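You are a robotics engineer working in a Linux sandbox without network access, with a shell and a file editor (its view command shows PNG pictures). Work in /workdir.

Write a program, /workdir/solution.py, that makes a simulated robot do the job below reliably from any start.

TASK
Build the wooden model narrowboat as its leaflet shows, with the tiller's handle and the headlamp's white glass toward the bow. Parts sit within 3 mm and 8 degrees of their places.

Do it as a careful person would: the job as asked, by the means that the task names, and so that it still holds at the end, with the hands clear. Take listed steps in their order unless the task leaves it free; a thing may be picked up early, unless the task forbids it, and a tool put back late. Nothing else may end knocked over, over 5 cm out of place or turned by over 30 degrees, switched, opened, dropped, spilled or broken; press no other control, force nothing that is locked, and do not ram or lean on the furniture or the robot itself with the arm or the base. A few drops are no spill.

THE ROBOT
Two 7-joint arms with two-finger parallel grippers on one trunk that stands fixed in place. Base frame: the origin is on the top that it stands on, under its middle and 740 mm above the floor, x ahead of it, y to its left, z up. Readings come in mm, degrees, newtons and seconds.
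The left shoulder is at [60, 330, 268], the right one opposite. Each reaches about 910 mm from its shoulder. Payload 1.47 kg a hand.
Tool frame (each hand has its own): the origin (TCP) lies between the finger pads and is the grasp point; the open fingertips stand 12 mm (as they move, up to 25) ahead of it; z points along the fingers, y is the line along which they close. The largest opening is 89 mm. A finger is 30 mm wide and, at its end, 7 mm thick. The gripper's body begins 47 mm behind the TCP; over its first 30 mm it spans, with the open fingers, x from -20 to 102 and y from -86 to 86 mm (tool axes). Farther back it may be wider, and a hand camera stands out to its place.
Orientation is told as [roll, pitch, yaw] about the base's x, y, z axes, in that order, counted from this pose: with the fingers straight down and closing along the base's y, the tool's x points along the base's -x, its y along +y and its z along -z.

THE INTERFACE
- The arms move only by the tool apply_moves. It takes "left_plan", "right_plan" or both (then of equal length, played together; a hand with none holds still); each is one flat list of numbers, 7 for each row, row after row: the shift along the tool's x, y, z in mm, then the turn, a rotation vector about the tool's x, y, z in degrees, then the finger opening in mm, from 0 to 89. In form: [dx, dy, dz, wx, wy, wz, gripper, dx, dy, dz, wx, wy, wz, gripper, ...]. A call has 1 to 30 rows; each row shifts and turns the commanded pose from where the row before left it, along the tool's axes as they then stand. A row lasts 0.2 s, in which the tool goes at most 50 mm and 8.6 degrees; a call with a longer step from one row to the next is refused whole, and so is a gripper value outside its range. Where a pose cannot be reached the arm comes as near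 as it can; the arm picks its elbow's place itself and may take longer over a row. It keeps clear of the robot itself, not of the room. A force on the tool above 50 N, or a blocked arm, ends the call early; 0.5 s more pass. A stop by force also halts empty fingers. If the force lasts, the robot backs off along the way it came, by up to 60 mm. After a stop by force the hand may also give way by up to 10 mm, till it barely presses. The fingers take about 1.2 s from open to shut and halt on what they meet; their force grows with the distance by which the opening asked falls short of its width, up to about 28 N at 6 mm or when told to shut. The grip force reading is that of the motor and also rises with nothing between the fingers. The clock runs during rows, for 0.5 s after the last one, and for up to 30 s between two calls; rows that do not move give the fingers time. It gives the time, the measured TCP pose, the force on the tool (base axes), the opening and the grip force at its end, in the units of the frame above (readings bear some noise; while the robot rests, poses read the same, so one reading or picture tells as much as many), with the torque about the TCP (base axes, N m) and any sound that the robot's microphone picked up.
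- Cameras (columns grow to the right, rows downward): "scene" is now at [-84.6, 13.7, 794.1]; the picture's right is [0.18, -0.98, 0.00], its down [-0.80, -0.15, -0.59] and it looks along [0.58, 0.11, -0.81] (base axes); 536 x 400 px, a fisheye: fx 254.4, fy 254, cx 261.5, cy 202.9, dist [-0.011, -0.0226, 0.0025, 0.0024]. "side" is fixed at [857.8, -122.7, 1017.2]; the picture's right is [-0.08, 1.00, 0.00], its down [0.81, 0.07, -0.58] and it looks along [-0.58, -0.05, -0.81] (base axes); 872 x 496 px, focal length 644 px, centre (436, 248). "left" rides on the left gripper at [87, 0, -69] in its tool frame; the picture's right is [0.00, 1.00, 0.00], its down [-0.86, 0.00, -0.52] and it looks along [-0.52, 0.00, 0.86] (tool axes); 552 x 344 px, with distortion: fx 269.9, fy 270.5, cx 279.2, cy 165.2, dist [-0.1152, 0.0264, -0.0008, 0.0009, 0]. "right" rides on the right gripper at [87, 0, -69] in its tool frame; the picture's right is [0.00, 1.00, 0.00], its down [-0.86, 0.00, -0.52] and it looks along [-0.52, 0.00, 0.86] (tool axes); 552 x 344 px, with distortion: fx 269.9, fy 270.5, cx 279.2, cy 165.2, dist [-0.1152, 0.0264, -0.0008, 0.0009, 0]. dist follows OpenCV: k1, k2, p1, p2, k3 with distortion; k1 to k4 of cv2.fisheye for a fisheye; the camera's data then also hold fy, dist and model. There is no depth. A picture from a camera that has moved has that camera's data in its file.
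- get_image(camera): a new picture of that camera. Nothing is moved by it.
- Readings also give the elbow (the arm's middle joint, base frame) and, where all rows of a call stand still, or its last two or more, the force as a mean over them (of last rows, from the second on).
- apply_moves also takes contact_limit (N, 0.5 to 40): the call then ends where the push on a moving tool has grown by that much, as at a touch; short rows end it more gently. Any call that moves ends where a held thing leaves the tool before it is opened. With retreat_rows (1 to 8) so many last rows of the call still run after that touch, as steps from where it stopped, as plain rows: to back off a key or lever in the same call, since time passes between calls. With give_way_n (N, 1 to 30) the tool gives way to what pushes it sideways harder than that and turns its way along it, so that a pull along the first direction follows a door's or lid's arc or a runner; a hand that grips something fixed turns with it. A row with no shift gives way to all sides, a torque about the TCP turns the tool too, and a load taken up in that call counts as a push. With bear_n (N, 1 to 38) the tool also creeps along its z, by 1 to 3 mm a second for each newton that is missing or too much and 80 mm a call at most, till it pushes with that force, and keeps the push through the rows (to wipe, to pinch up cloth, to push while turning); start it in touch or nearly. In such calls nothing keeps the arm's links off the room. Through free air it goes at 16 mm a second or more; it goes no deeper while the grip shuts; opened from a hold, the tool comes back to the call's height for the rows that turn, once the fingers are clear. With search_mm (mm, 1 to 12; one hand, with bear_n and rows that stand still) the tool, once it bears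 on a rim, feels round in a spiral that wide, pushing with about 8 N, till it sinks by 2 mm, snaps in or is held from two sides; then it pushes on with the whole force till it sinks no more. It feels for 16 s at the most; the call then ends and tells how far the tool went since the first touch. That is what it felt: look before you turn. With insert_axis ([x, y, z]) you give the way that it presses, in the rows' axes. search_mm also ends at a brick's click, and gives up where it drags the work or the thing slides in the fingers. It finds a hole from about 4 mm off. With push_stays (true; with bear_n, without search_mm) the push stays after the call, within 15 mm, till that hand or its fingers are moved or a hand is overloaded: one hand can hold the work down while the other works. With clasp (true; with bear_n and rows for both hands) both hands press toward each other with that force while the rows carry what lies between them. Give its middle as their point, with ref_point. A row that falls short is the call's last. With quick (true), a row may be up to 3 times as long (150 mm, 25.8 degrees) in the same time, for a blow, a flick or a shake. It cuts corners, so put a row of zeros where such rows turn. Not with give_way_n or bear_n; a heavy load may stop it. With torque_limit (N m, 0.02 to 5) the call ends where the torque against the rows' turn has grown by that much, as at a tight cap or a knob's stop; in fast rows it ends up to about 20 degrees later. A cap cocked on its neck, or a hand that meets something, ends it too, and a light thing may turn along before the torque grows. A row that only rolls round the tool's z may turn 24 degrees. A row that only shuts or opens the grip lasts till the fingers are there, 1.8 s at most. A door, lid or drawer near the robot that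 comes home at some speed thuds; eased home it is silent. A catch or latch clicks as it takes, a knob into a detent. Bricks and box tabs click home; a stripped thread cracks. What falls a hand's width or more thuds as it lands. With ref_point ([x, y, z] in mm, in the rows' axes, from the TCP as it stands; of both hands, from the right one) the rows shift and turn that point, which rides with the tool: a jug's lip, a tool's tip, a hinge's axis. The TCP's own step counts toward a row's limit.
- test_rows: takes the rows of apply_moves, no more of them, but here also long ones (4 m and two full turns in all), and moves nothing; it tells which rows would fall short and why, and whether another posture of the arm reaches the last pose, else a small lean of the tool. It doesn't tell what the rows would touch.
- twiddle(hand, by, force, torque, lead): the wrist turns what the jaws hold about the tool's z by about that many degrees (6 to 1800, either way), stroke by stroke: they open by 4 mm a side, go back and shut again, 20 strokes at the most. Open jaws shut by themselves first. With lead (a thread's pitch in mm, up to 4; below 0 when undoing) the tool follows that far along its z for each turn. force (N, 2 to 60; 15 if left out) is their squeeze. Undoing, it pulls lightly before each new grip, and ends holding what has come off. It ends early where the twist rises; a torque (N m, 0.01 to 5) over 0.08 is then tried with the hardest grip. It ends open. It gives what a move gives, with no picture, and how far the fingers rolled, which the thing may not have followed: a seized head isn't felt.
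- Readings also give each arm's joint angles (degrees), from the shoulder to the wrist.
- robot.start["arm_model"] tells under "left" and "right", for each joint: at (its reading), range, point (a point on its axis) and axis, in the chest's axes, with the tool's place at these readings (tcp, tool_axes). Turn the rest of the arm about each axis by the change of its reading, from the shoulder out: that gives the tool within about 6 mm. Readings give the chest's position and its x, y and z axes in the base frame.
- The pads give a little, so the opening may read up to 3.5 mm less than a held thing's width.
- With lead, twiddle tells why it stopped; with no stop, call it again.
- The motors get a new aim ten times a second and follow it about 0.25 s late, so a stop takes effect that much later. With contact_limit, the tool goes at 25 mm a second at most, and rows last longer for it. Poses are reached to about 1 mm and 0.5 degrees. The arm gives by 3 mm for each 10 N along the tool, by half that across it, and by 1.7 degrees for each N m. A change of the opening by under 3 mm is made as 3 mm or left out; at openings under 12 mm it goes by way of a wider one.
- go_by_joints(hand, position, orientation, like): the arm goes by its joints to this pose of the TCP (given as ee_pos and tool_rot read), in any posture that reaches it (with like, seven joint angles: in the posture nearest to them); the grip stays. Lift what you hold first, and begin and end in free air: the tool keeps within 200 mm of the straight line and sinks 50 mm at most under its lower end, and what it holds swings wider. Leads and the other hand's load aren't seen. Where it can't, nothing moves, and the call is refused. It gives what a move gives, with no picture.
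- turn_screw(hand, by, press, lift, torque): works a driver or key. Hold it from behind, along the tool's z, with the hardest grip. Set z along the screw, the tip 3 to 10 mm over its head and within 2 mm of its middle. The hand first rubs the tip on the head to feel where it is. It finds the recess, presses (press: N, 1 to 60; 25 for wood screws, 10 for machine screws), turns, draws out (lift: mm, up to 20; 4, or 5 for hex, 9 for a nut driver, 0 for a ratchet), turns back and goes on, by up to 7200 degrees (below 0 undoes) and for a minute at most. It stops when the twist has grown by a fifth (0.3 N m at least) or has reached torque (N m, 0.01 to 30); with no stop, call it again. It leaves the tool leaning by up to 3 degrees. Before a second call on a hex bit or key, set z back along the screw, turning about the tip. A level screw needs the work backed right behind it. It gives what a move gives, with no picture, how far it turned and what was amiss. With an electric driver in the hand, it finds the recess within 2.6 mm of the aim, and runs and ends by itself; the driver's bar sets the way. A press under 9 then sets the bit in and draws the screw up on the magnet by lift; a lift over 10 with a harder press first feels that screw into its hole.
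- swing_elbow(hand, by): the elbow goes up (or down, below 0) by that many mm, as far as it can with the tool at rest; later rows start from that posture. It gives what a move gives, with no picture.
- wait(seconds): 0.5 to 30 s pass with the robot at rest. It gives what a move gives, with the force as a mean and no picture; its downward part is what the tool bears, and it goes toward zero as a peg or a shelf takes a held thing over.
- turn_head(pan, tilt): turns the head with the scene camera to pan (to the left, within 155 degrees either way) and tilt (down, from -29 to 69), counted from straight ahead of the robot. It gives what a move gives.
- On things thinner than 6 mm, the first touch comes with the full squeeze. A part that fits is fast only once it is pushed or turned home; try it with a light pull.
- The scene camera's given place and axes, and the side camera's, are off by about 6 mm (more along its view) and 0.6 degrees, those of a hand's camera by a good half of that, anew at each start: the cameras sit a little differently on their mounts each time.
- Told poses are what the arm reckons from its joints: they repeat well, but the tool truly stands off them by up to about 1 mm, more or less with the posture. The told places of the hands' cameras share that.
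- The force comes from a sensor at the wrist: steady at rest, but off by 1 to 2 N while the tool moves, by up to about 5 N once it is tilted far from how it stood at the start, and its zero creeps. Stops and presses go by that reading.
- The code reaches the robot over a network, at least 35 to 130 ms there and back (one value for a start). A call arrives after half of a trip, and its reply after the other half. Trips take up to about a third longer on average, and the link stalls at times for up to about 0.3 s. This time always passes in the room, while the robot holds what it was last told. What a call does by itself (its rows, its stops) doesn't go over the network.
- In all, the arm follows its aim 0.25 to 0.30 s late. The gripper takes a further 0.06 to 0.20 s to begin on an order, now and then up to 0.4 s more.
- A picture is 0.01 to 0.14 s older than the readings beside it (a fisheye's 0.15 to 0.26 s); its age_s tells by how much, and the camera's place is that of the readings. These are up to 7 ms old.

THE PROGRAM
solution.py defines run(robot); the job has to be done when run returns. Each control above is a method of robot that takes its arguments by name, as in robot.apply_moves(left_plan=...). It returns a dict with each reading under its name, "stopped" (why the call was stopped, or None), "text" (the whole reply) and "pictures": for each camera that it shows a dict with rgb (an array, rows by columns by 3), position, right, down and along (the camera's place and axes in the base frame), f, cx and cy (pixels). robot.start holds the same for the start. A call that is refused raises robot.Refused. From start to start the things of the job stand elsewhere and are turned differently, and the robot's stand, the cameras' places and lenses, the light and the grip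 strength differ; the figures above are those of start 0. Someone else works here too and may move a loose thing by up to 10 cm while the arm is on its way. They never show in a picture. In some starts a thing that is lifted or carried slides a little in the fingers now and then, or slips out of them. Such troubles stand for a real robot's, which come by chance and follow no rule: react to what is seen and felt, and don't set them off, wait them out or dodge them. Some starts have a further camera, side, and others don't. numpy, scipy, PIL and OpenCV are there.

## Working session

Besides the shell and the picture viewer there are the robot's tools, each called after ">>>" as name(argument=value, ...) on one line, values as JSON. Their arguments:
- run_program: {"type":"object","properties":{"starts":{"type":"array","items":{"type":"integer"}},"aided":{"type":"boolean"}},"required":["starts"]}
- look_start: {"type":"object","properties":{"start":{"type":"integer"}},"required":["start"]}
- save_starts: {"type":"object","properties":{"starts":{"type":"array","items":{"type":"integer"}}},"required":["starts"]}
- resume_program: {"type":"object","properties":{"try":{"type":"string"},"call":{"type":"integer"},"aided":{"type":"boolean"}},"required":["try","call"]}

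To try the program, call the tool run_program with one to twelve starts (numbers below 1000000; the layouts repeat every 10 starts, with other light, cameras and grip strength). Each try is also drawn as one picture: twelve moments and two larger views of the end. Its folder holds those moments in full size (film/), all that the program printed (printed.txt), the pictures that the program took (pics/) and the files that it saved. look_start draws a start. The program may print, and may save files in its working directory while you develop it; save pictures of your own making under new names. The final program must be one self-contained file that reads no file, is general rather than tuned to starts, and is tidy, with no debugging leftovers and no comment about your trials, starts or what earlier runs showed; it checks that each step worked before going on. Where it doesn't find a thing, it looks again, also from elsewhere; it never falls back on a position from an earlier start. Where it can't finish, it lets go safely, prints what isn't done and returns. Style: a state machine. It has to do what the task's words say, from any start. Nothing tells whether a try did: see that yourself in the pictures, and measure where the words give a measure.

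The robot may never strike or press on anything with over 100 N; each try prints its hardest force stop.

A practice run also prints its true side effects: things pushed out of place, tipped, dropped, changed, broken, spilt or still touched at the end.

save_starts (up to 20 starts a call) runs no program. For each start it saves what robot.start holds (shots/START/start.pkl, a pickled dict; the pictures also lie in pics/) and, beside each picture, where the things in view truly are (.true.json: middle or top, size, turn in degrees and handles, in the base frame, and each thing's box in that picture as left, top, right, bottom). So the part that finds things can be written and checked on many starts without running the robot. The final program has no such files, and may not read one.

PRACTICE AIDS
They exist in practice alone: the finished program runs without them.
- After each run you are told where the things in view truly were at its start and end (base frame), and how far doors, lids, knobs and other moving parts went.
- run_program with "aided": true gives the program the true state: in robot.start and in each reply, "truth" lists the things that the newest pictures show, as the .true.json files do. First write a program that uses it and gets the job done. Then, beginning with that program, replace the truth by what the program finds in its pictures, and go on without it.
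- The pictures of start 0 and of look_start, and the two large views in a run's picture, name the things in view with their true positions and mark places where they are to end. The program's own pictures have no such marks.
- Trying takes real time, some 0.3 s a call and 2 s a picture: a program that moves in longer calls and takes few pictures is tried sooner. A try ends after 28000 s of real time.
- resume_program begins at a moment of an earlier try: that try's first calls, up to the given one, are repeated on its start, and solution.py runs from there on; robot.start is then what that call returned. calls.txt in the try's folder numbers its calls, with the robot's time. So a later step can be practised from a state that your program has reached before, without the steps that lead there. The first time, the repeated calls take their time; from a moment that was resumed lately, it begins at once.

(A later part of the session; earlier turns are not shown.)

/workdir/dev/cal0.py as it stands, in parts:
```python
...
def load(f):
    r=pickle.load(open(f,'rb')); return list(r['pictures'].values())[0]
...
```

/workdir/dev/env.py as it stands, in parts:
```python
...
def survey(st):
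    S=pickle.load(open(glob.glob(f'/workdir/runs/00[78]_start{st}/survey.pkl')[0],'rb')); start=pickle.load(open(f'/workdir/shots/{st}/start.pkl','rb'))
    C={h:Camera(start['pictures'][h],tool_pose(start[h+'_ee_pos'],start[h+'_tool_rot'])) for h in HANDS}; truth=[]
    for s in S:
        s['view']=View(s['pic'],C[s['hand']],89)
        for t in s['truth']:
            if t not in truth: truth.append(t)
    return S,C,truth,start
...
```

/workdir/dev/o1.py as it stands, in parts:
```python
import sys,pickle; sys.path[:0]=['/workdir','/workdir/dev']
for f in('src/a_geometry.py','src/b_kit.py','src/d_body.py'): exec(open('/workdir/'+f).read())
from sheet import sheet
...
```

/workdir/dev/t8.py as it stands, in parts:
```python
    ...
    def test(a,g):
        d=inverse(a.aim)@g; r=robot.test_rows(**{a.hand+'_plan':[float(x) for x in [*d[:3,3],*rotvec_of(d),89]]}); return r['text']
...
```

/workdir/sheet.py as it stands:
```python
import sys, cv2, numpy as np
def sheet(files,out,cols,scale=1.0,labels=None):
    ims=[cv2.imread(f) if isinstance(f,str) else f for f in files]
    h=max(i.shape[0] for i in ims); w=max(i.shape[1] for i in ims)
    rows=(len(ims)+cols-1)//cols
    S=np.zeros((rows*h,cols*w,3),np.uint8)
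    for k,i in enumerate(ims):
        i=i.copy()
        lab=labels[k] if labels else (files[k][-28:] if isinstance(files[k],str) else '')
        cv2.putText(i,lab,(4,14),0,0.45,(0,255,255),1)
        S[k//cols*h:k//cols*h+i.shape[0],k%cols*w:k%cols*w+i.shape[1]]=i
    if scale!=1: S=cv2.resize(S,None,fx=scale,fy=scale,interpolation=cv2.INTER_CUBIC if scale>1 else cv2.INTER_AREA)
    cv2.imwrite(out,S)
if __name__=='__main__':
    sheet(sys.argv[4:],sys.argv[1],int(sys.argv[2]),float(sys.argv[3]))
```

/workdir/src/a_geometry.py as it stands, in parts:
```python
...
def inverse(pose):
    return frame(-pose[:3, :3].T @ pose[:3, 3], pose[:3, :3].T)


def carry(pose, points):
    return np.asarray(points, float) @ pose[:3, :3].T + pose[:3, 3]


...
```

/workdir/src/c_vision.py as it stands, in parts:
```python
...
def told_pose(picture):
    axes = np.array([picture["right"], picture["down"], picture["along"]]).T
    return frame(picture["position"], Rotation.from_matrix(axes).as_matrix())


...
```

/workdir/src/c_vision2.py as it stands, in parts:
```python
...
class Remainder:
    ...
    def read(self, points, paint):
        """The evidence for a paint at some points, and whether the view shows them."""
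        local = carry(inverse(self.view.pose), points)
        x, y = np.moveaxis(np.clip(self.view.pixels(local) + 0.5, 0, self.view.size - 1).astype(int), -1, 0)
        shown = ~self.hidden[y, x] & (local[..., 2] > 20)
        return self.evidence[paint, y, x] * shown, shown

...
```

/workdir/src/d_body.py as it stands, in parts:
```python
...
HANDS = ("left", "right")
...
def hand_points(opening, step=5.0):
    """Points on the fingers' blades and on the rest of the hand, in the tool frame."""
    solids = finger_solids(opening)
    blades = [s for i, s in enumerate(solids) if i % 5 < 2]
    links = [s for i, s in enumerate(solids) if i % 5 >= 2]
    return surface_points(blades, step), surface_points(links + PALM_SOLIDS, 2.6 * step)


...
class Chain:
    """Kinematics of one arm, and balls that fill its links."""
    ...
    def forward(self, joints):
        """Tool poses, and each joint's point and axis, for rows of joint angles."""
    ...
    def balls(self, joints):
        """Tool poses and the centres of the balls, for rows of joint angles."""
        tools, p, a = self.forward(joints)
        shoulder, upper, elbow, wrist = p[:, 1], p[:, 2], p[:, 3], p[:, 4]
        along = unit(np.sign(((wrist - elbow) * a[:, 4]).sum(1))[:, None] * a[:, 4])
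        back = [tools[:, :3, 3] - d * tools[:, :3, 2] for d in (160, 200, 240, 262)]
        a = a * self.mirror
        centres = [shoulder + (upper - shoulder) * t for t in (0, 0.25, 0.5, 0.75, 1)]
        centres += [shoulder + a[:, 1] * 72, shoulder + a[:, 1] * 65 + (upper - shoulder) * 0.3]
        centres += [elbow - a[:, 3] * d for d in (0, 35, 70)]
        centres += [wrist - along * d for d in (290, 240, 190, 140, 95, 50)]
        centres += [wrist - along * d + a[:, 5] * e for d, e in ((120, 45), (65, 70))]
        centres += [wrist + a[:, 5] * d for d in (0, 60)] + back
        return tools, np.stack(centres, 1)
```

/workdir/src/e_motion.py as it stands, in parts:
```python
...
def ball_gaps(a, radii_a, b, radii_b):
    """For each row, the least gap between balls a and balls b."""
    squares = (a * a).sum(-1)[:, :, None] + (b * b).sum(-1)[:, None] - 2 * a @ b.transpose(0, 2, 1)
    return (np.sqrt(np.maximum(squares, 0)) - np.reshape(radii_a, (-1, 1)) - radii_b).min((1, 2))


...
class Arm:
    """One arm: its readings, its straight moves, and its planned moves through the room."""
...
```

View /workdir/v/a.png

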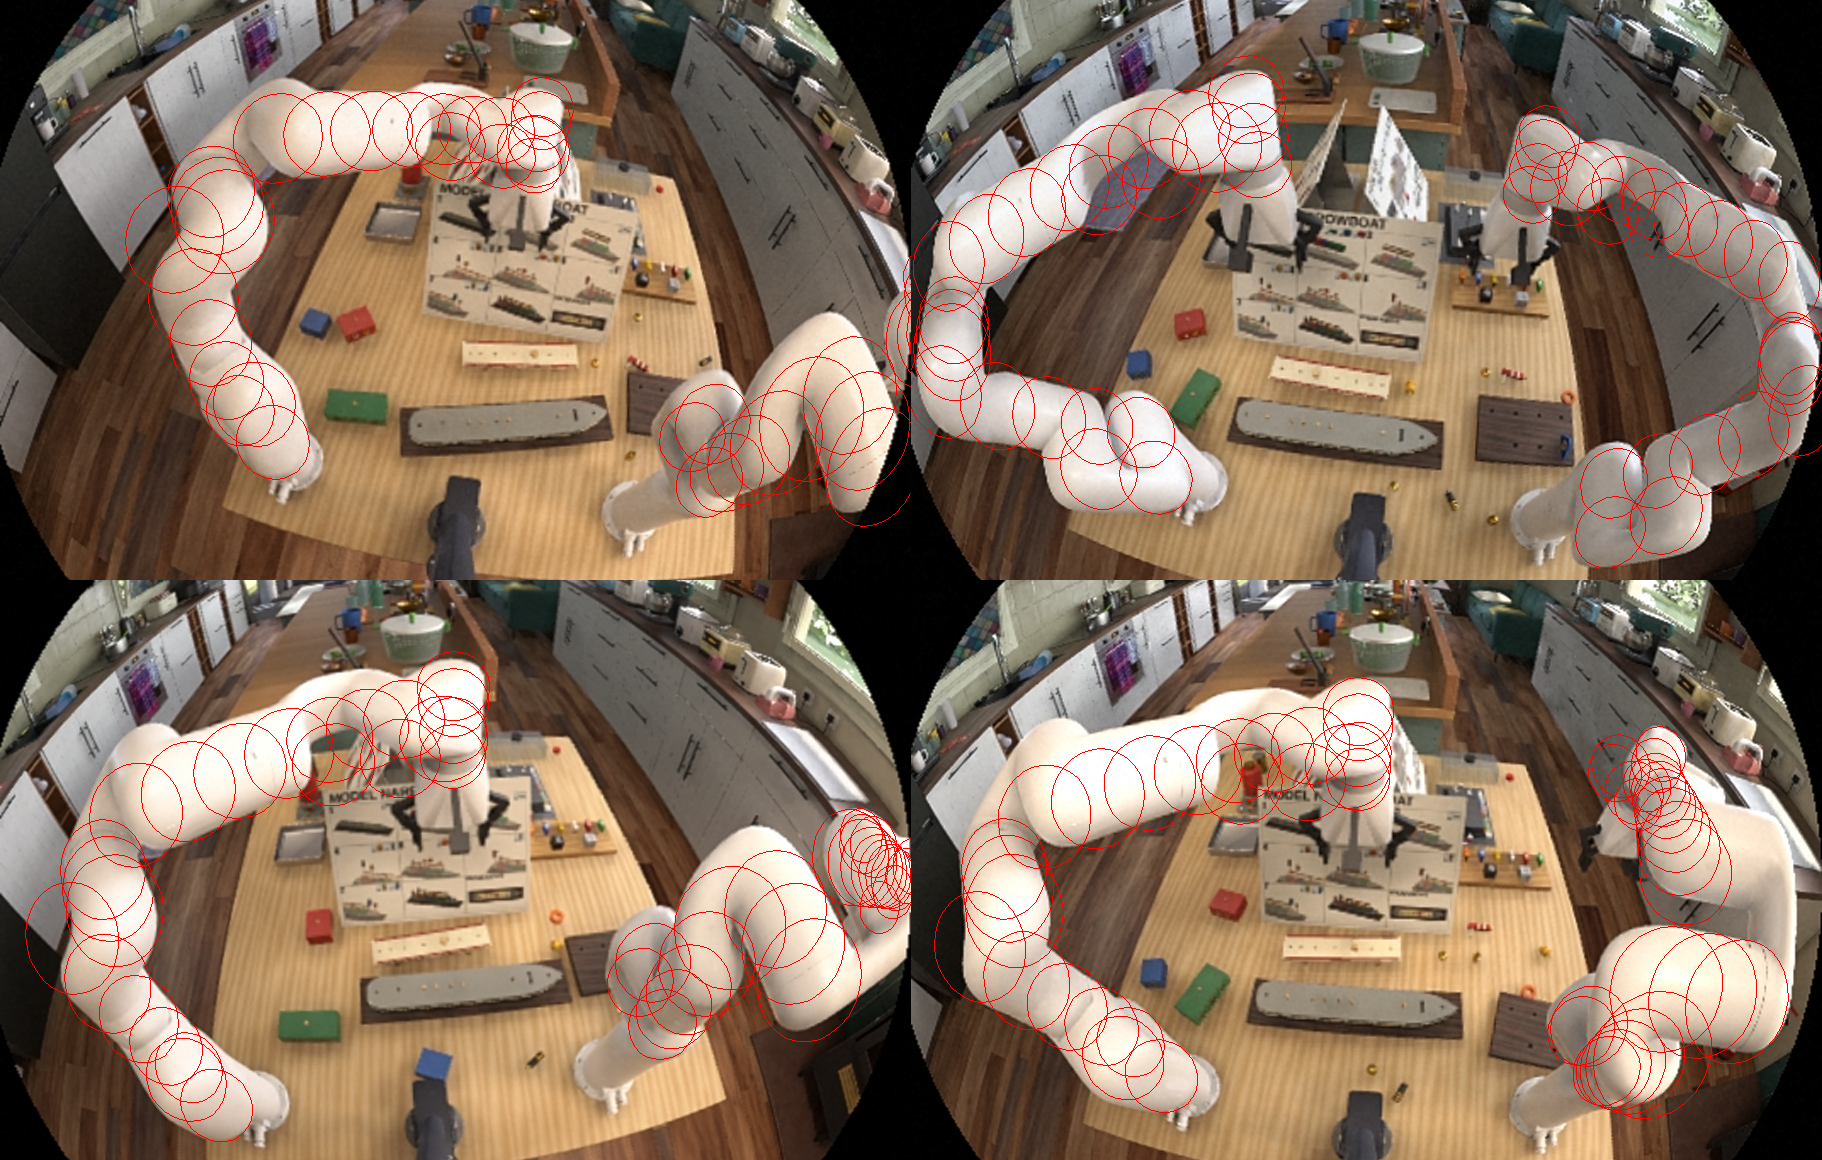

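```bash
cd /workdir && cat > dev/k3.py <<'E'
exec(open('/workdir/dev/env.py').read())
ims=[]
for s,cam in ((0,'scene'),(1,'scene'),(0,'side'),(3,'side')):
    start=pickle.load(open(f'/workdir/shots/{s}/start.pkl','rb'))
    p=start['pictures'][cam]; k=1.6 if cam=='scene' else 1; im=cv2.resize(p['rgb'][:,:,::-1].copy(),None,fx=k,fy=k,interpolation=cv2.INTER_CUBIC); T=told_pose(p)
    K=np.array([[p['f'],0,p['cx']],[0,p.get('fy',p['f']),p['cy']],[0,0,1.]])
    pr=lambda pts: (cv2.fisheye.projectPoints(pts[None],np.zeros(3),np.zeros(3),K,np.array(p['dist']))[0][0] if cam=='scene' else pts[:,:2]/pts[:,2:]*p['f']+[p['cx'],p['cy']])*k
    for h in HANDS:
        c=Chain(start,h); q=np.array(start[h+'_joint angles']); _,P,A=c.forward(q); P,A=P[0],A[0]
        if s==0 and cam=='scene': print(h,P.round(),A.round(2))
        cv2.polylines(im,[pr(carry(inverse(T),P[1:])).astype(np.int32)],False,(0,0,255),1)
        for j in (1,3,5):
            uv=pr(carry(inverse(T),np.array([P[j],P[j]+A[j]*c.mirror*80]))).astype(int); cv2.arrowedLine(im,tuple(uv[0]),tuple(uv[1]),(255,0,0),2)
    ims.append(im[:500])
sheet(ims[:4],'v/a.png',2,1)
E
python3 dev/k3.py
```

```text
left [[ 60. 330. 268.]
 [ 60. 330. 268.]
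 [115. 304. 555.]
 [153. 269. 544.]
 [407.  30. 506.]
 [407.  30. 506.]
 [462. -23. 409.]] [[ 0.    0.   -1.  ]
 [ 0.42  0.91  0.  ]
 [-0.19  0.09 -0.98]
 [ 0.68  0.73 -0.06]
 [-0.68  0.66  0.33]
 [ 0.69  0.72  0.  ]
 [-0.    0.    1.  ]]
right [[  60. -330.  268.]
 [  60. -330.  268.]
 [  31. -259.  551.]
 [  48. -307.  565.]
 [ 162. -639.  586.]
 [ 162. -639.  586.]
 [ 186. -710.  488.]] [[ 0.    0.    1.  ]
 [ 0.93  0.37  0.  ]
 [-0.1   0.24  0.97]
 [ 0.95  0.33  0.01]
 [ 0.32 -0.93 -0.16]
 [ 0.94  0.33 -0.  ]
 [-0.    0.   -1.  ]]
```

View /workdir/v/a.png

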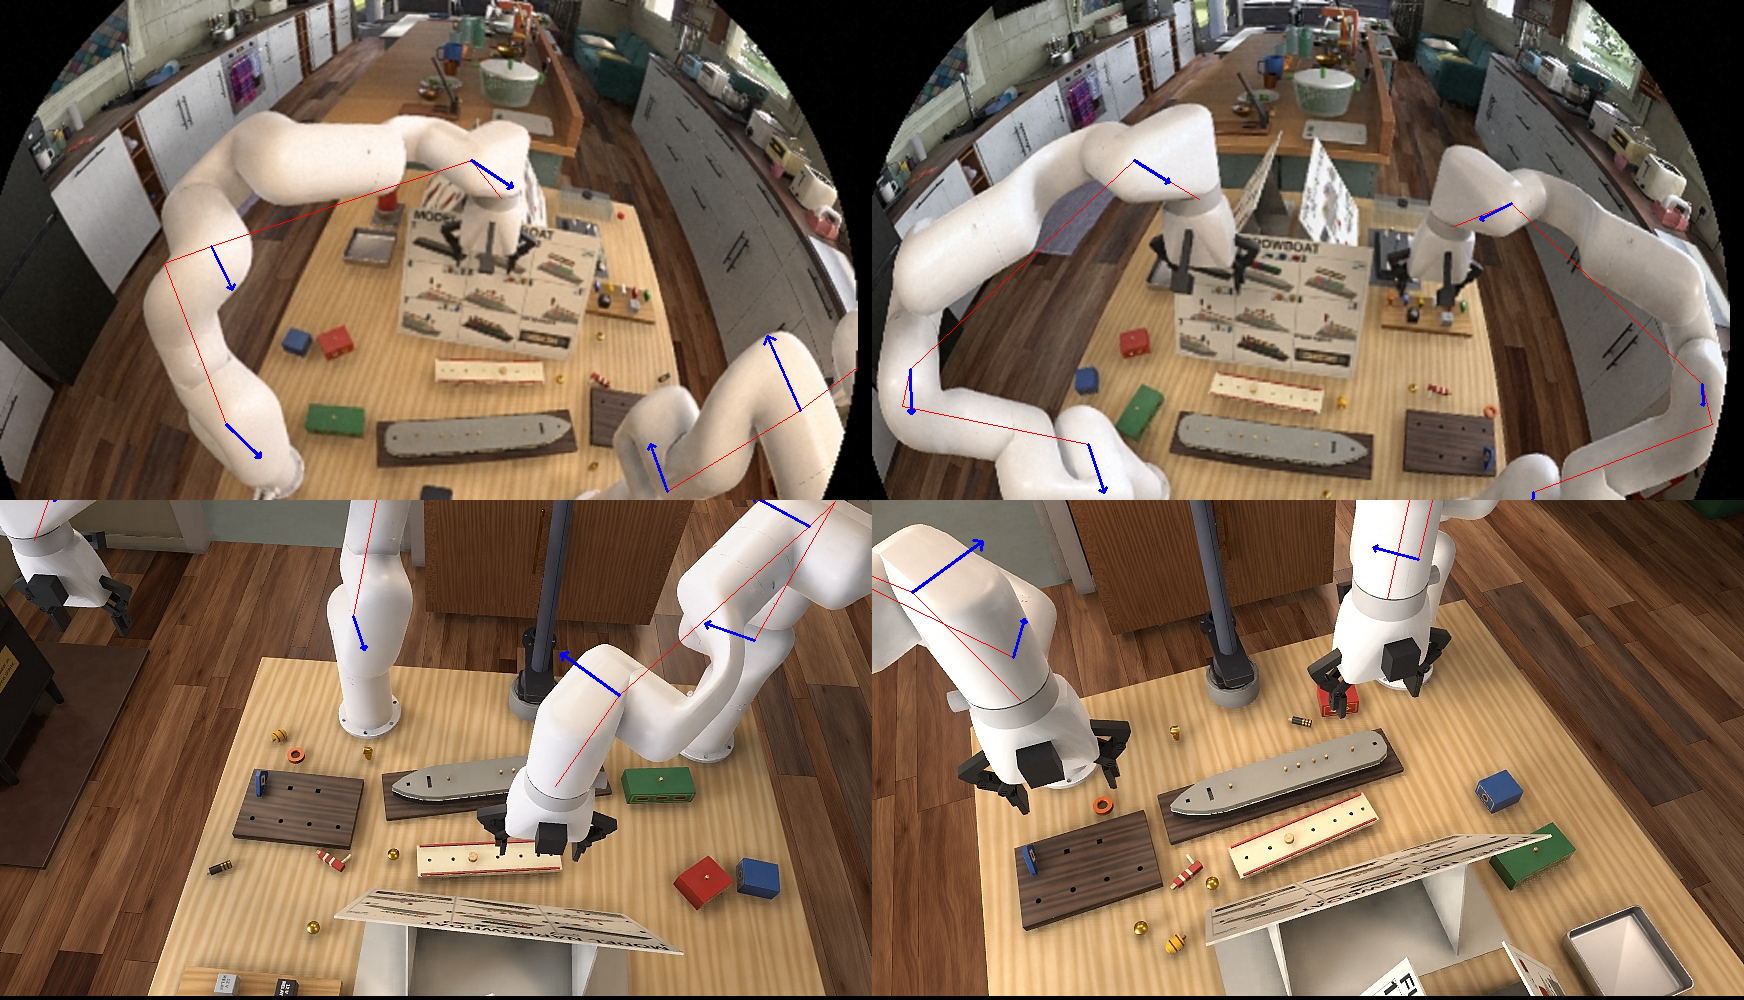

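```bash
cd /workdir && python3 - <<'E'
s=open('src/d_body.py').read()
a=s.index("        centres += [elbow - a[:, 3]")
s=s[:a]+'''        centres += [elbow + a[:, 3] * d for d in (-60, 0, 55)] + [wrist - along * 305 - a[:, 3] * 55]
        centres += [wrist - along * d for d in (290, 240, 190, 140, 50)]
        centres += [wrist - along * d - a[:, 5] * e for d, e in ((110, 45), (55, 72))]
        centres += [wrist - a[:, 5] * d for d in (0, 72)] + back
        return tools, np.stack(centres, 1)
'''
open('src/d_body.py','w').write(s)
E
python3 dev/k2.py | cut -c1-90 | awk '{print $3,$0}' | sed 's/.*other arm/A/; s/.*ot.s body/B/' | awk 'NR%3!=0' | paste - - | cut -c1-200
```

```text
A -88 [ 179. -222.  130.] [-0.  1.  0.] | balls [26.] hand [19.] tr 60.0 [('hand-c	A -88 [ 224. -267.  130.] [-0.  1.  0.] | balls [21.] hand [-0.] tr 32.0 [('hand-c
A -88 [ 172. -228.  130.] [1. 0. 0.] | balls [18.] hand [2.] tr 62.0 [('hand-col',	A -88 [ 225. -264.  130.] [1. 0. 0.] | balls [23.] hand [8.] tr 35.0 [('hand-col',
A -88 [ 172. -228.  130.] [-1. -0.  0.] | balls [18.] hand [2.] tr 60.0 [('cam-col	A -88 [ 223. -270.  130.] [-1. -0.  0.] | balls [18.] hand [2.] tr 30.0 [('cam-col
B -88 [ 142. -255.  130.] [-0.   0.9 -0.4] | balls [49.] hand [44.] tr 31.0 [('han	A -88 [ 210. -302.  130.] [-0.   0.9 -0.4] | balls [30.] hand [6.] tr 58.0 [('hand
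A -88 [ 208. -306.  130.] [ 0.  -0.9  0.4] | balls [26.] hand [2.] tr 55.0 [('cam-	A -88 [  99. -205.  130.] [ 0.  -0.9  0.4] | balls [101.] hand [16.] tr 17.0 [('ca
A -88 [  67. -208.  130.] [-0.  1.  0.] | balls [33.] hand [34.] tr 6.0 [('hand-co	A -88 [ 130. -214.  130.] [-0.  1.  0.] | balls [24.] hand [28.] tr 32.0 [('hand-c
A -88 [  87. -177.  130.] [1. 0. 0.] | balls [65.] hand [33.] tr 18.0 [('fore-pole	A -88 [ 130. -219.  130.] [1. 0. 0.] | balls [19.] hand [10.] tr 37.0 [('hand-col'
A -88 [  87. -177.  130.] [-1. -0.  0.] | balls [65.] hand [34.] tr 22.0 [('fore-p	A -88 [ 130. -220.  130.] [-1. -0.  0.] | balls [18.] hand [9.] tr 43.0 [('cam-col
A -88 [  97. -161.  130.] [ 0. -1.  0.] | balls [80.] hand [25.] tr 28.0 [('cam-co	A -88 [ 130. -195.  130.] [ 0. -1.  0.] | balls [43.] hand [-2.] tr 46.0 [('cam-co
B -88 [  37. -253.  130.] [-0.   0.9 -0.4] | balls [55.] hand [48.] tr -11.0 [('ha	B -88 [ 130. -253.  130.] [-0.   0.9 -0.4] | balls [51.] hand [47.] tr 29.0 [('han
A -88 [  71. -201.  130.] [ 0.  -0.9  0.4] | balls [105.] hand [20.] tr 4.0 [('cam	A -88 [ 130. -206.  130.] [ 0.  -0.9  0.4] | balls [98.] hand [14.] tr 29.0 [('cam
A -88 [ 254. -351.  130.] [ 0. -1.  0.] | balls [34.] hand [15.] tr 12.0 [('wr-up'	A -88 [ 233. -330.  130.] [-0.   0.9 -0.4] | balls [28.] hand [6.] tr 35.0 [('hand
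A -88 [ 236. -330.  130.] [ 0.  -0.9  0.4] | balls [31.] hand [9.] tr 35.0 [('hand	A -88 [ 242. -356.  130.] [ 0.  -0.9  0.4] | balls [25.] hand [12.] tr 18.0 [('han
A -88 [ 182. -226.  330.] [-1. -0.  0.] | balls [101.] hand [14.] tr 55.0 [('cam-u	A -88 [ 190. -220.  330.] [ 0. -1.  0.] | balls [108.] hand [15.] tr 57.0 [('cam-u
A -88 [ 145. -257.  330.] [ 0.  -0.9  0.4] | balls [111.] hand [28.] tr 40.0 [('ca	A -127 [ 145. -253.  130.] [-0.  1.  0.] | balls [25.] hand [4.] tr 43.0 [('hand-c
A -127 [  97. -206.  130.] [-0.  1.  0.] | balls [39.] hand [38.] tr 22.0 [('hand-	A -127 [ 146. -252.  130.] [1. 0. 0.] | balls [26.] hand [7.] tr 37.0 [('hand-col'
A -127 [ 118. -197.  130.] [1. 0. 0.] | balls [55.] hand [35.] tr 26.0 [('hand-col	A -127 [ 147. -251.  130.] [-1. -0.  0.] | balls [28.] hand [9.] tr 48.0 [('cam-co
A -127 [ 118. -197.  130.] [-1. -0.  0.] | balls [55.] hand [35.] tr 32.0 [('cam-c	A -127 [ 150. -249.  130.] [ 0. -1.  0.] | balls [31.] hand [-4.] tr 56.0 [('cam-c
A -127 [ 131. -192.  130.] [ 0. -1.  0.] | balls [65.] hand [25.] tr 42.0 [('cam-c	B -127 [ 142. -255.  130.] [-0.   0.9 -0.4] | balls [73.] hand [51.] tr 31.0 [('ha
A -127 [ 150. -249.  130.] [ 0.  -0.9  0.4] | balls [82.] hand [19.] tr 31.0 [('ca	A -127 [ 205. -314.  130.] [ 0.  -0.9  0.4] | balls [63.] hand [23.] tr 50.0 [('ha
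A -127 [  99. -206.  130.] [-0.  1.  0.] | balls [40.] hand [38.] tr 20.0 [('hand-	A -127 [  72. -199.  130.] [-0.  1.  0.] | balls [41.] hand [44.] tr 9.0 [('fore-p
A -127 [ 106. -185.  130.] [1. 0. 0.] | balls [62.] hand [35.] tr 27.0 [('fore-pol	A -127 [  87. -177.  130.] [1. 0. 0.] | balls [65.] hand [33.] tr 17.0 [('fore-pol
A -127 [ 106. -185.  130.] [-1. -0.  0.] | balls [62.] hand [35.] tr 31.0 [('fore-	A -127 [  87. -177.  130.] [-1. -0.  0.] | balls [65.] hand [34.] tr 21.0 [('fore-
A -127 [ 112. -168.  130.] [ 0. -1.  0.] | balls [80.] hand [27.] tr 35.0 [('cam-c	A -127 [  97. -161.  130.] [ 0. -1.  0.] | balls [83.] hand [27.] tr 27.0 [('cam-c
A -127 [  87. -245.  130.] [-0.   0.9 -0.4] | balls [63.] hand [57.] tr 17.0 [('ha	A -127 [  41. -248.  130.] [-0.   0.9 -0.4] | balls [59.] hand [53.] tr -8.0 [('ha
A -127 [ 101. -200.  130.] [ 0.  -0.9  0.4] | balls [110.] hand [25.] tr 15.0 [('c	A -127 [  78. -191.  130.] [ 0.  -0.9  0.4] | balls [116.] hand [29.] tr 7.0 [('ca
A -127 [ 215. -330.  130.] [-0.  1.  0.] | balls [18.] hand [-0.] tr -6.0 [('hand-	A -127 [ 228. -363.  130.] [-0.  1.  0.] | balls [21.] hand [10.] tr 4.0 [('hand-c
A -127 [ 236. -359.  130.] [1. 0. 0.] | balls [30.] hand [32.] tr 7.0 [('hand-col'	A -127 [ 231. -330.  130.] [-1. -0.  0.] | balls [32.] hand [-1.] tr 9.0 [('cam-co
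A -127 [ 218. -330.  130.] [ 0. -1.  0.] | balls [20.] hand [3.] tr -1.0 [('hand-c	A -127 [ 229. -362.  130.] [ 0. -1.  0.] | balls [22.] hand [10.] tr 6.0 [('hand-c
A -127 [ 211. -370.  130.] [ 0.  -0.9  0.4] | balls [27.] hand [3.] tr 14.0 [('han	A -127 [ 126. -274.  330.] [-0.  1.  0.] | balls [79.] hand [16.] tr 28.0 [('hand-
A -127 [ 136. -265.  330.] [-1. -0.  0.] | balls [91.] hand [15.] tr 38.0 [('cam-u	A -127 [ 145. -258.  330.] [ 0. -1.  0.] | balls [101.] hand [17.] tr 36.0 [('cam-
A -127 [ 120. -279.  330.] [ 0.  -0.9  0.4] | balls [115.] hand [14.] tr 32.0 [('h	
```

```bash
cd /workdir && cat > dev/k4.py <<'E'
exec(open('/workdir/dev/env.py').read())
import re
start=pickle.load(open('/workdir/shots/4/start.pkl','rb'))
class Rb: pass
rb=Rb(); rb.start=start; rd=dict(start)
A={h:Arm(rb,h,rd) for h in HANDS}
txt=''.join(open(f).read() for f in glob.glob('runs/009*/printed.txt'))
seen=set()
for m in re.finditer(r'REF (\w+) .*?moved \[(.*?)\] \[(.*?)\]',txt,re.S):
    a=A[m[1]]
    for tag,q in (('ok ',m[2]),('REF',m[3])):
        q=np.array(q.split(),float)
        if tuple(q) in seen or (m[1]=='left' and q[3]<140): continue
        seen.add(tuple(q))
        T,b=a.chain.balls(q); hand=carry(T[0],np.vstack(hand_points(89,14.0)))[None]; r=Chain.RADII; U,W=Chain.UPPER_ARM,Chain.WRIST
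        col=np.array([[(60,a.side*330,z) for z in (60,110,160,210)]],float)
        print(tag,m[1][0],q.round().astype(int),'w-up %d hand-up %d hand-fore %d hand-col %d w-col %d'%(ball_gaps(b[:,W],r[W],b[:,U],r[U])[0],ball_gaps(hand,0,b[:,U],r[U])[0],ball_gaps(hand,0,b[:,7:18],r[7:18])[0],ball_gaps(hand,0,col,np.full(4,47.))[0],ball_gaps(b[:,W],r[W],col,np.full(4,47.))[0]))
E
python3 dev/k4.py
```

```text
ok  l [ 40 -46   0 144   2  82 104] w-up 223 hand-up 130 hand-fore 84 hand-col 166 w-col 264
ok  r [-143  -23   34  164 -157  -40   21] w-up 13 hand-up 12 hand-fore 93 hand-col 27 w-col 59
REF r [-141  -32   30  160 -158  -53   20] w-up 15 hand-up -9 hand-fore 84 hand-col 26 w-col 77
ok  r [  83  -44   30  153 -115  -52  132] w-up 106 hand-up 105 hand-fore 86 hand-col 182 w-col 192
REF r [  46  -37   33  154 -168  -67  126] w-up 34 hand-up -17 hand-fore 76 hand-col 37 w-col 107
ok  r [  39  -56   27  138 -154  -84  153] w-up 112 hand-up 54 hand-fore 61 hand-col 125 w-col 210
REF r [  -1  -44   29  145 -162  -86  166] w-up 80 hand-up 6 hand-fore 59 hand-col 45 w-col 168
ok  r [-44 -52  23 153  24  84 -92] w-up 151 hand-up 56 hand-fore 85 hand-col 121 w-col 211
REF r [-24 -73  54 178  49  84 -22] w-up 10 hand-up 50 hand-fore 86 hand-col 68 w-col 62
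ok  r [ -11   -8    9  156 -105  -33  -17] w-up 126 hand-up 139 hand-fore 96 hand-col 179 w-col 175
REF r [  -2   -6    0  159 -168  -45   18] w-up 62 hand-up 15 hand-fore 90 hand-col 19 w-col 64
ok  r [-94 -42 -20  92 -70 -81  45] w-up 235 hand-up 266 hand-fore 64 hand-col 498 w-col 449
REF r [-48 -43 -21 115 -18 -59  80] w-up 249 hand-up 363 hand-fore 81 hand-col 546 w-col 402
ok  l [  4 -54  23 170  33  75 -45] w-up 72 hand-up 73 hand-fore 84 hand-col 121 w-col 118
REF l [ -8 -76  46 177  48  80  59] w-up 23 hand-up 42 hand-fore 81 hand-col 39 w-col 74
ok  r [  11  -39  -16  122   65   98 -142] w-up 256 hand-up 272 hand-fore 70 hand-col 331 w-col 327
REF r [  61 -105  -52  144   41   65 -118] w-up 190 hand-up 202 hand-fore 90 hand-col 254 w-col 220
ok  r [  60  -22    2  160 -172  -52 -153] w-up 49 hand-up 30 hand-fore 85 hand-col 25 w-col 70
REF r [  62  -12    0  162 -171  -40 -156] w-up 52 hand-up 37 hand-fore 93 hand-col 25 w-col 53
ok  r [ 41 -71  22 155 -50  73 -70] w-up 158 hand-up 153 hand-fore 87 hand-col 202 w-col 232
REF r [   0 -105   42  161   38  126  -51] w-up 23 hand-up -6 hand-fore 44 hand-col 54 w-col 117
ok  r [  1 -30  41 161  43 -73 -91] w-up 84 hand-up 228 hand-fore 69 hand-col 281 w-col 133
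REF r [  -2 -105   20  159 -168   26   80] w-up 83 hand-up 214 hand-fore 108 hand-col 285 w-col 157
ok  r [  -8  -58   52  149 -133  -72   -5] w-up 71 hand-up 29 hand-fore 71 hand-col 102 w-col 165
REF r [  16  -80   56  167 -134  -82   57] w-up -16 hand-up -16 hand-fore 62 hand-col 29 w-col 73
REF r [  27  -45   35  160 -148  -55   75] w-up 16 hand-up 2 hand-fore 84 hand-col 46 w-col 95
ok  r [  15  -37   47  156 -151  -54 -112] w-up 21 hand-up 5 hand-fore 85 hand-col 35 w-col 103
REF r [  16  -42   41  150 -154  -66 -112] w-up 49 hand-up -33 hand-fore 76 hand-col 43 w-col 136
REF r [  16  -42   41  151 -154  -64 -112] w-up 43 hand-up -34 hand-fore 77 hand-col 39 w-col 129
REF r [   5  -32   59  161 -144  -45  -88] w-up 13 hand-up 2 hand-fore 90 hand-col 47 w-col 85
```

```bash
cd /workdir
cat > dev/k5.py <<'E'
exec(open('/workdir/dev/env.py').read())
for st in range(10,20):
    S=pickle.load(open(glob.glob(f'/workdir/runs/00[78]_start{st}/survey.pkl')[0],'rb')); T={}
    for s in S:
        for t in s['truth']: T[t['name']]=t
    a,b=T['cabin roof'],T['roof rest']
    if st==10: print(a,b,T['model tiller'],T.keys())
    print(st,a['centre'],a['yaw'],b['centre'],b['yaw'],b['size'])
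E
python3 dev/k5.py
```

```text
{'name': 'cabin roof', 'centre': [368.0, -77.0, 21.0], 'size': [245.0, 58.0, 17.0], 'yaw': -82.0, 'tilt': 0, 'foot_top_z': [12.0, 29.0]} {'name': 'roof rest', 'centre': [368.0, -77.0, 6.0], 'size': [162.0, 60.0, 12.0], 'yaw': -82.0, 'tilt': 0, 'foot_top_z': [0.0, 12.0]} {'name': 'model tiller', 'centre': [381.0, -346.0, 6.0], 'size': [34.0, 12.0, 59.0], 'yaw': 152.0, 'tilt': 90, 'foot_top_z': [0.0, 12.0]} dict_keys(['model hull', 'red cabin', 'blue cabin', 'green cabin', 'cabin roof', 'model chimney', 'model water can', 'mushroom vent', 'model life ring', 'model tiller', 'bow board', 'model headlamp', 'model boat leaflet', 'roof rest', 'peg board', 'grey relay', 'black relay', 'large green fuse'])
10 [368.0, -77.0, 21.0] -82.0 [368.0, -77.0, 6.0] -82.0 [162.0, 60.0, 12.0]
11 [322.0, 109.0, 21.0] 87.0 [331.0, 66.0, 6.0] -90.0 [162.0, 60.0, 12.0]
12 [376.0, -31.0, 21.0] -86.0 [376.0, -31.0, 6.0] -86.0 [162.0, 60.0, 12.0]
13 [357.0, 16.0, 21.0] -85.0 [357.0, 16.0, 6.0] -85.0 [162.0, 60.0, 12.0]
14 [389.0, 68.0, 21.0] -86.0 [389.0, 68.0, 6.0] -86.0 [162.0, 60.0, 12.0]
15 [379.0, 137.0, 21.0] -87.0 [379.0, 137.0, 6.0] -87.0 [162.0, 60.0, 12.0]
16 [369.0, -33.0, 21.0] -92.0 [369.0, -33.0, 6.0] -92.0 [162.0, 60.0, 12.0]
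17 [367.0, 62.0, 21.0] -92.0 [367.0, 62.0, 6.0] -92.0 [162.0, 60.0, 12.0]
18 [372.0, 137.0, 21.0] -89.0 [372.0, 137.0, 6.0] -89.0 [162.0, 60.0, 12.0]
19 [330.0, -19.0, 21.0] -92.0 [330.0, -19.0, 6.0] -92.0 [162.0, 60.0, 12.0]
```

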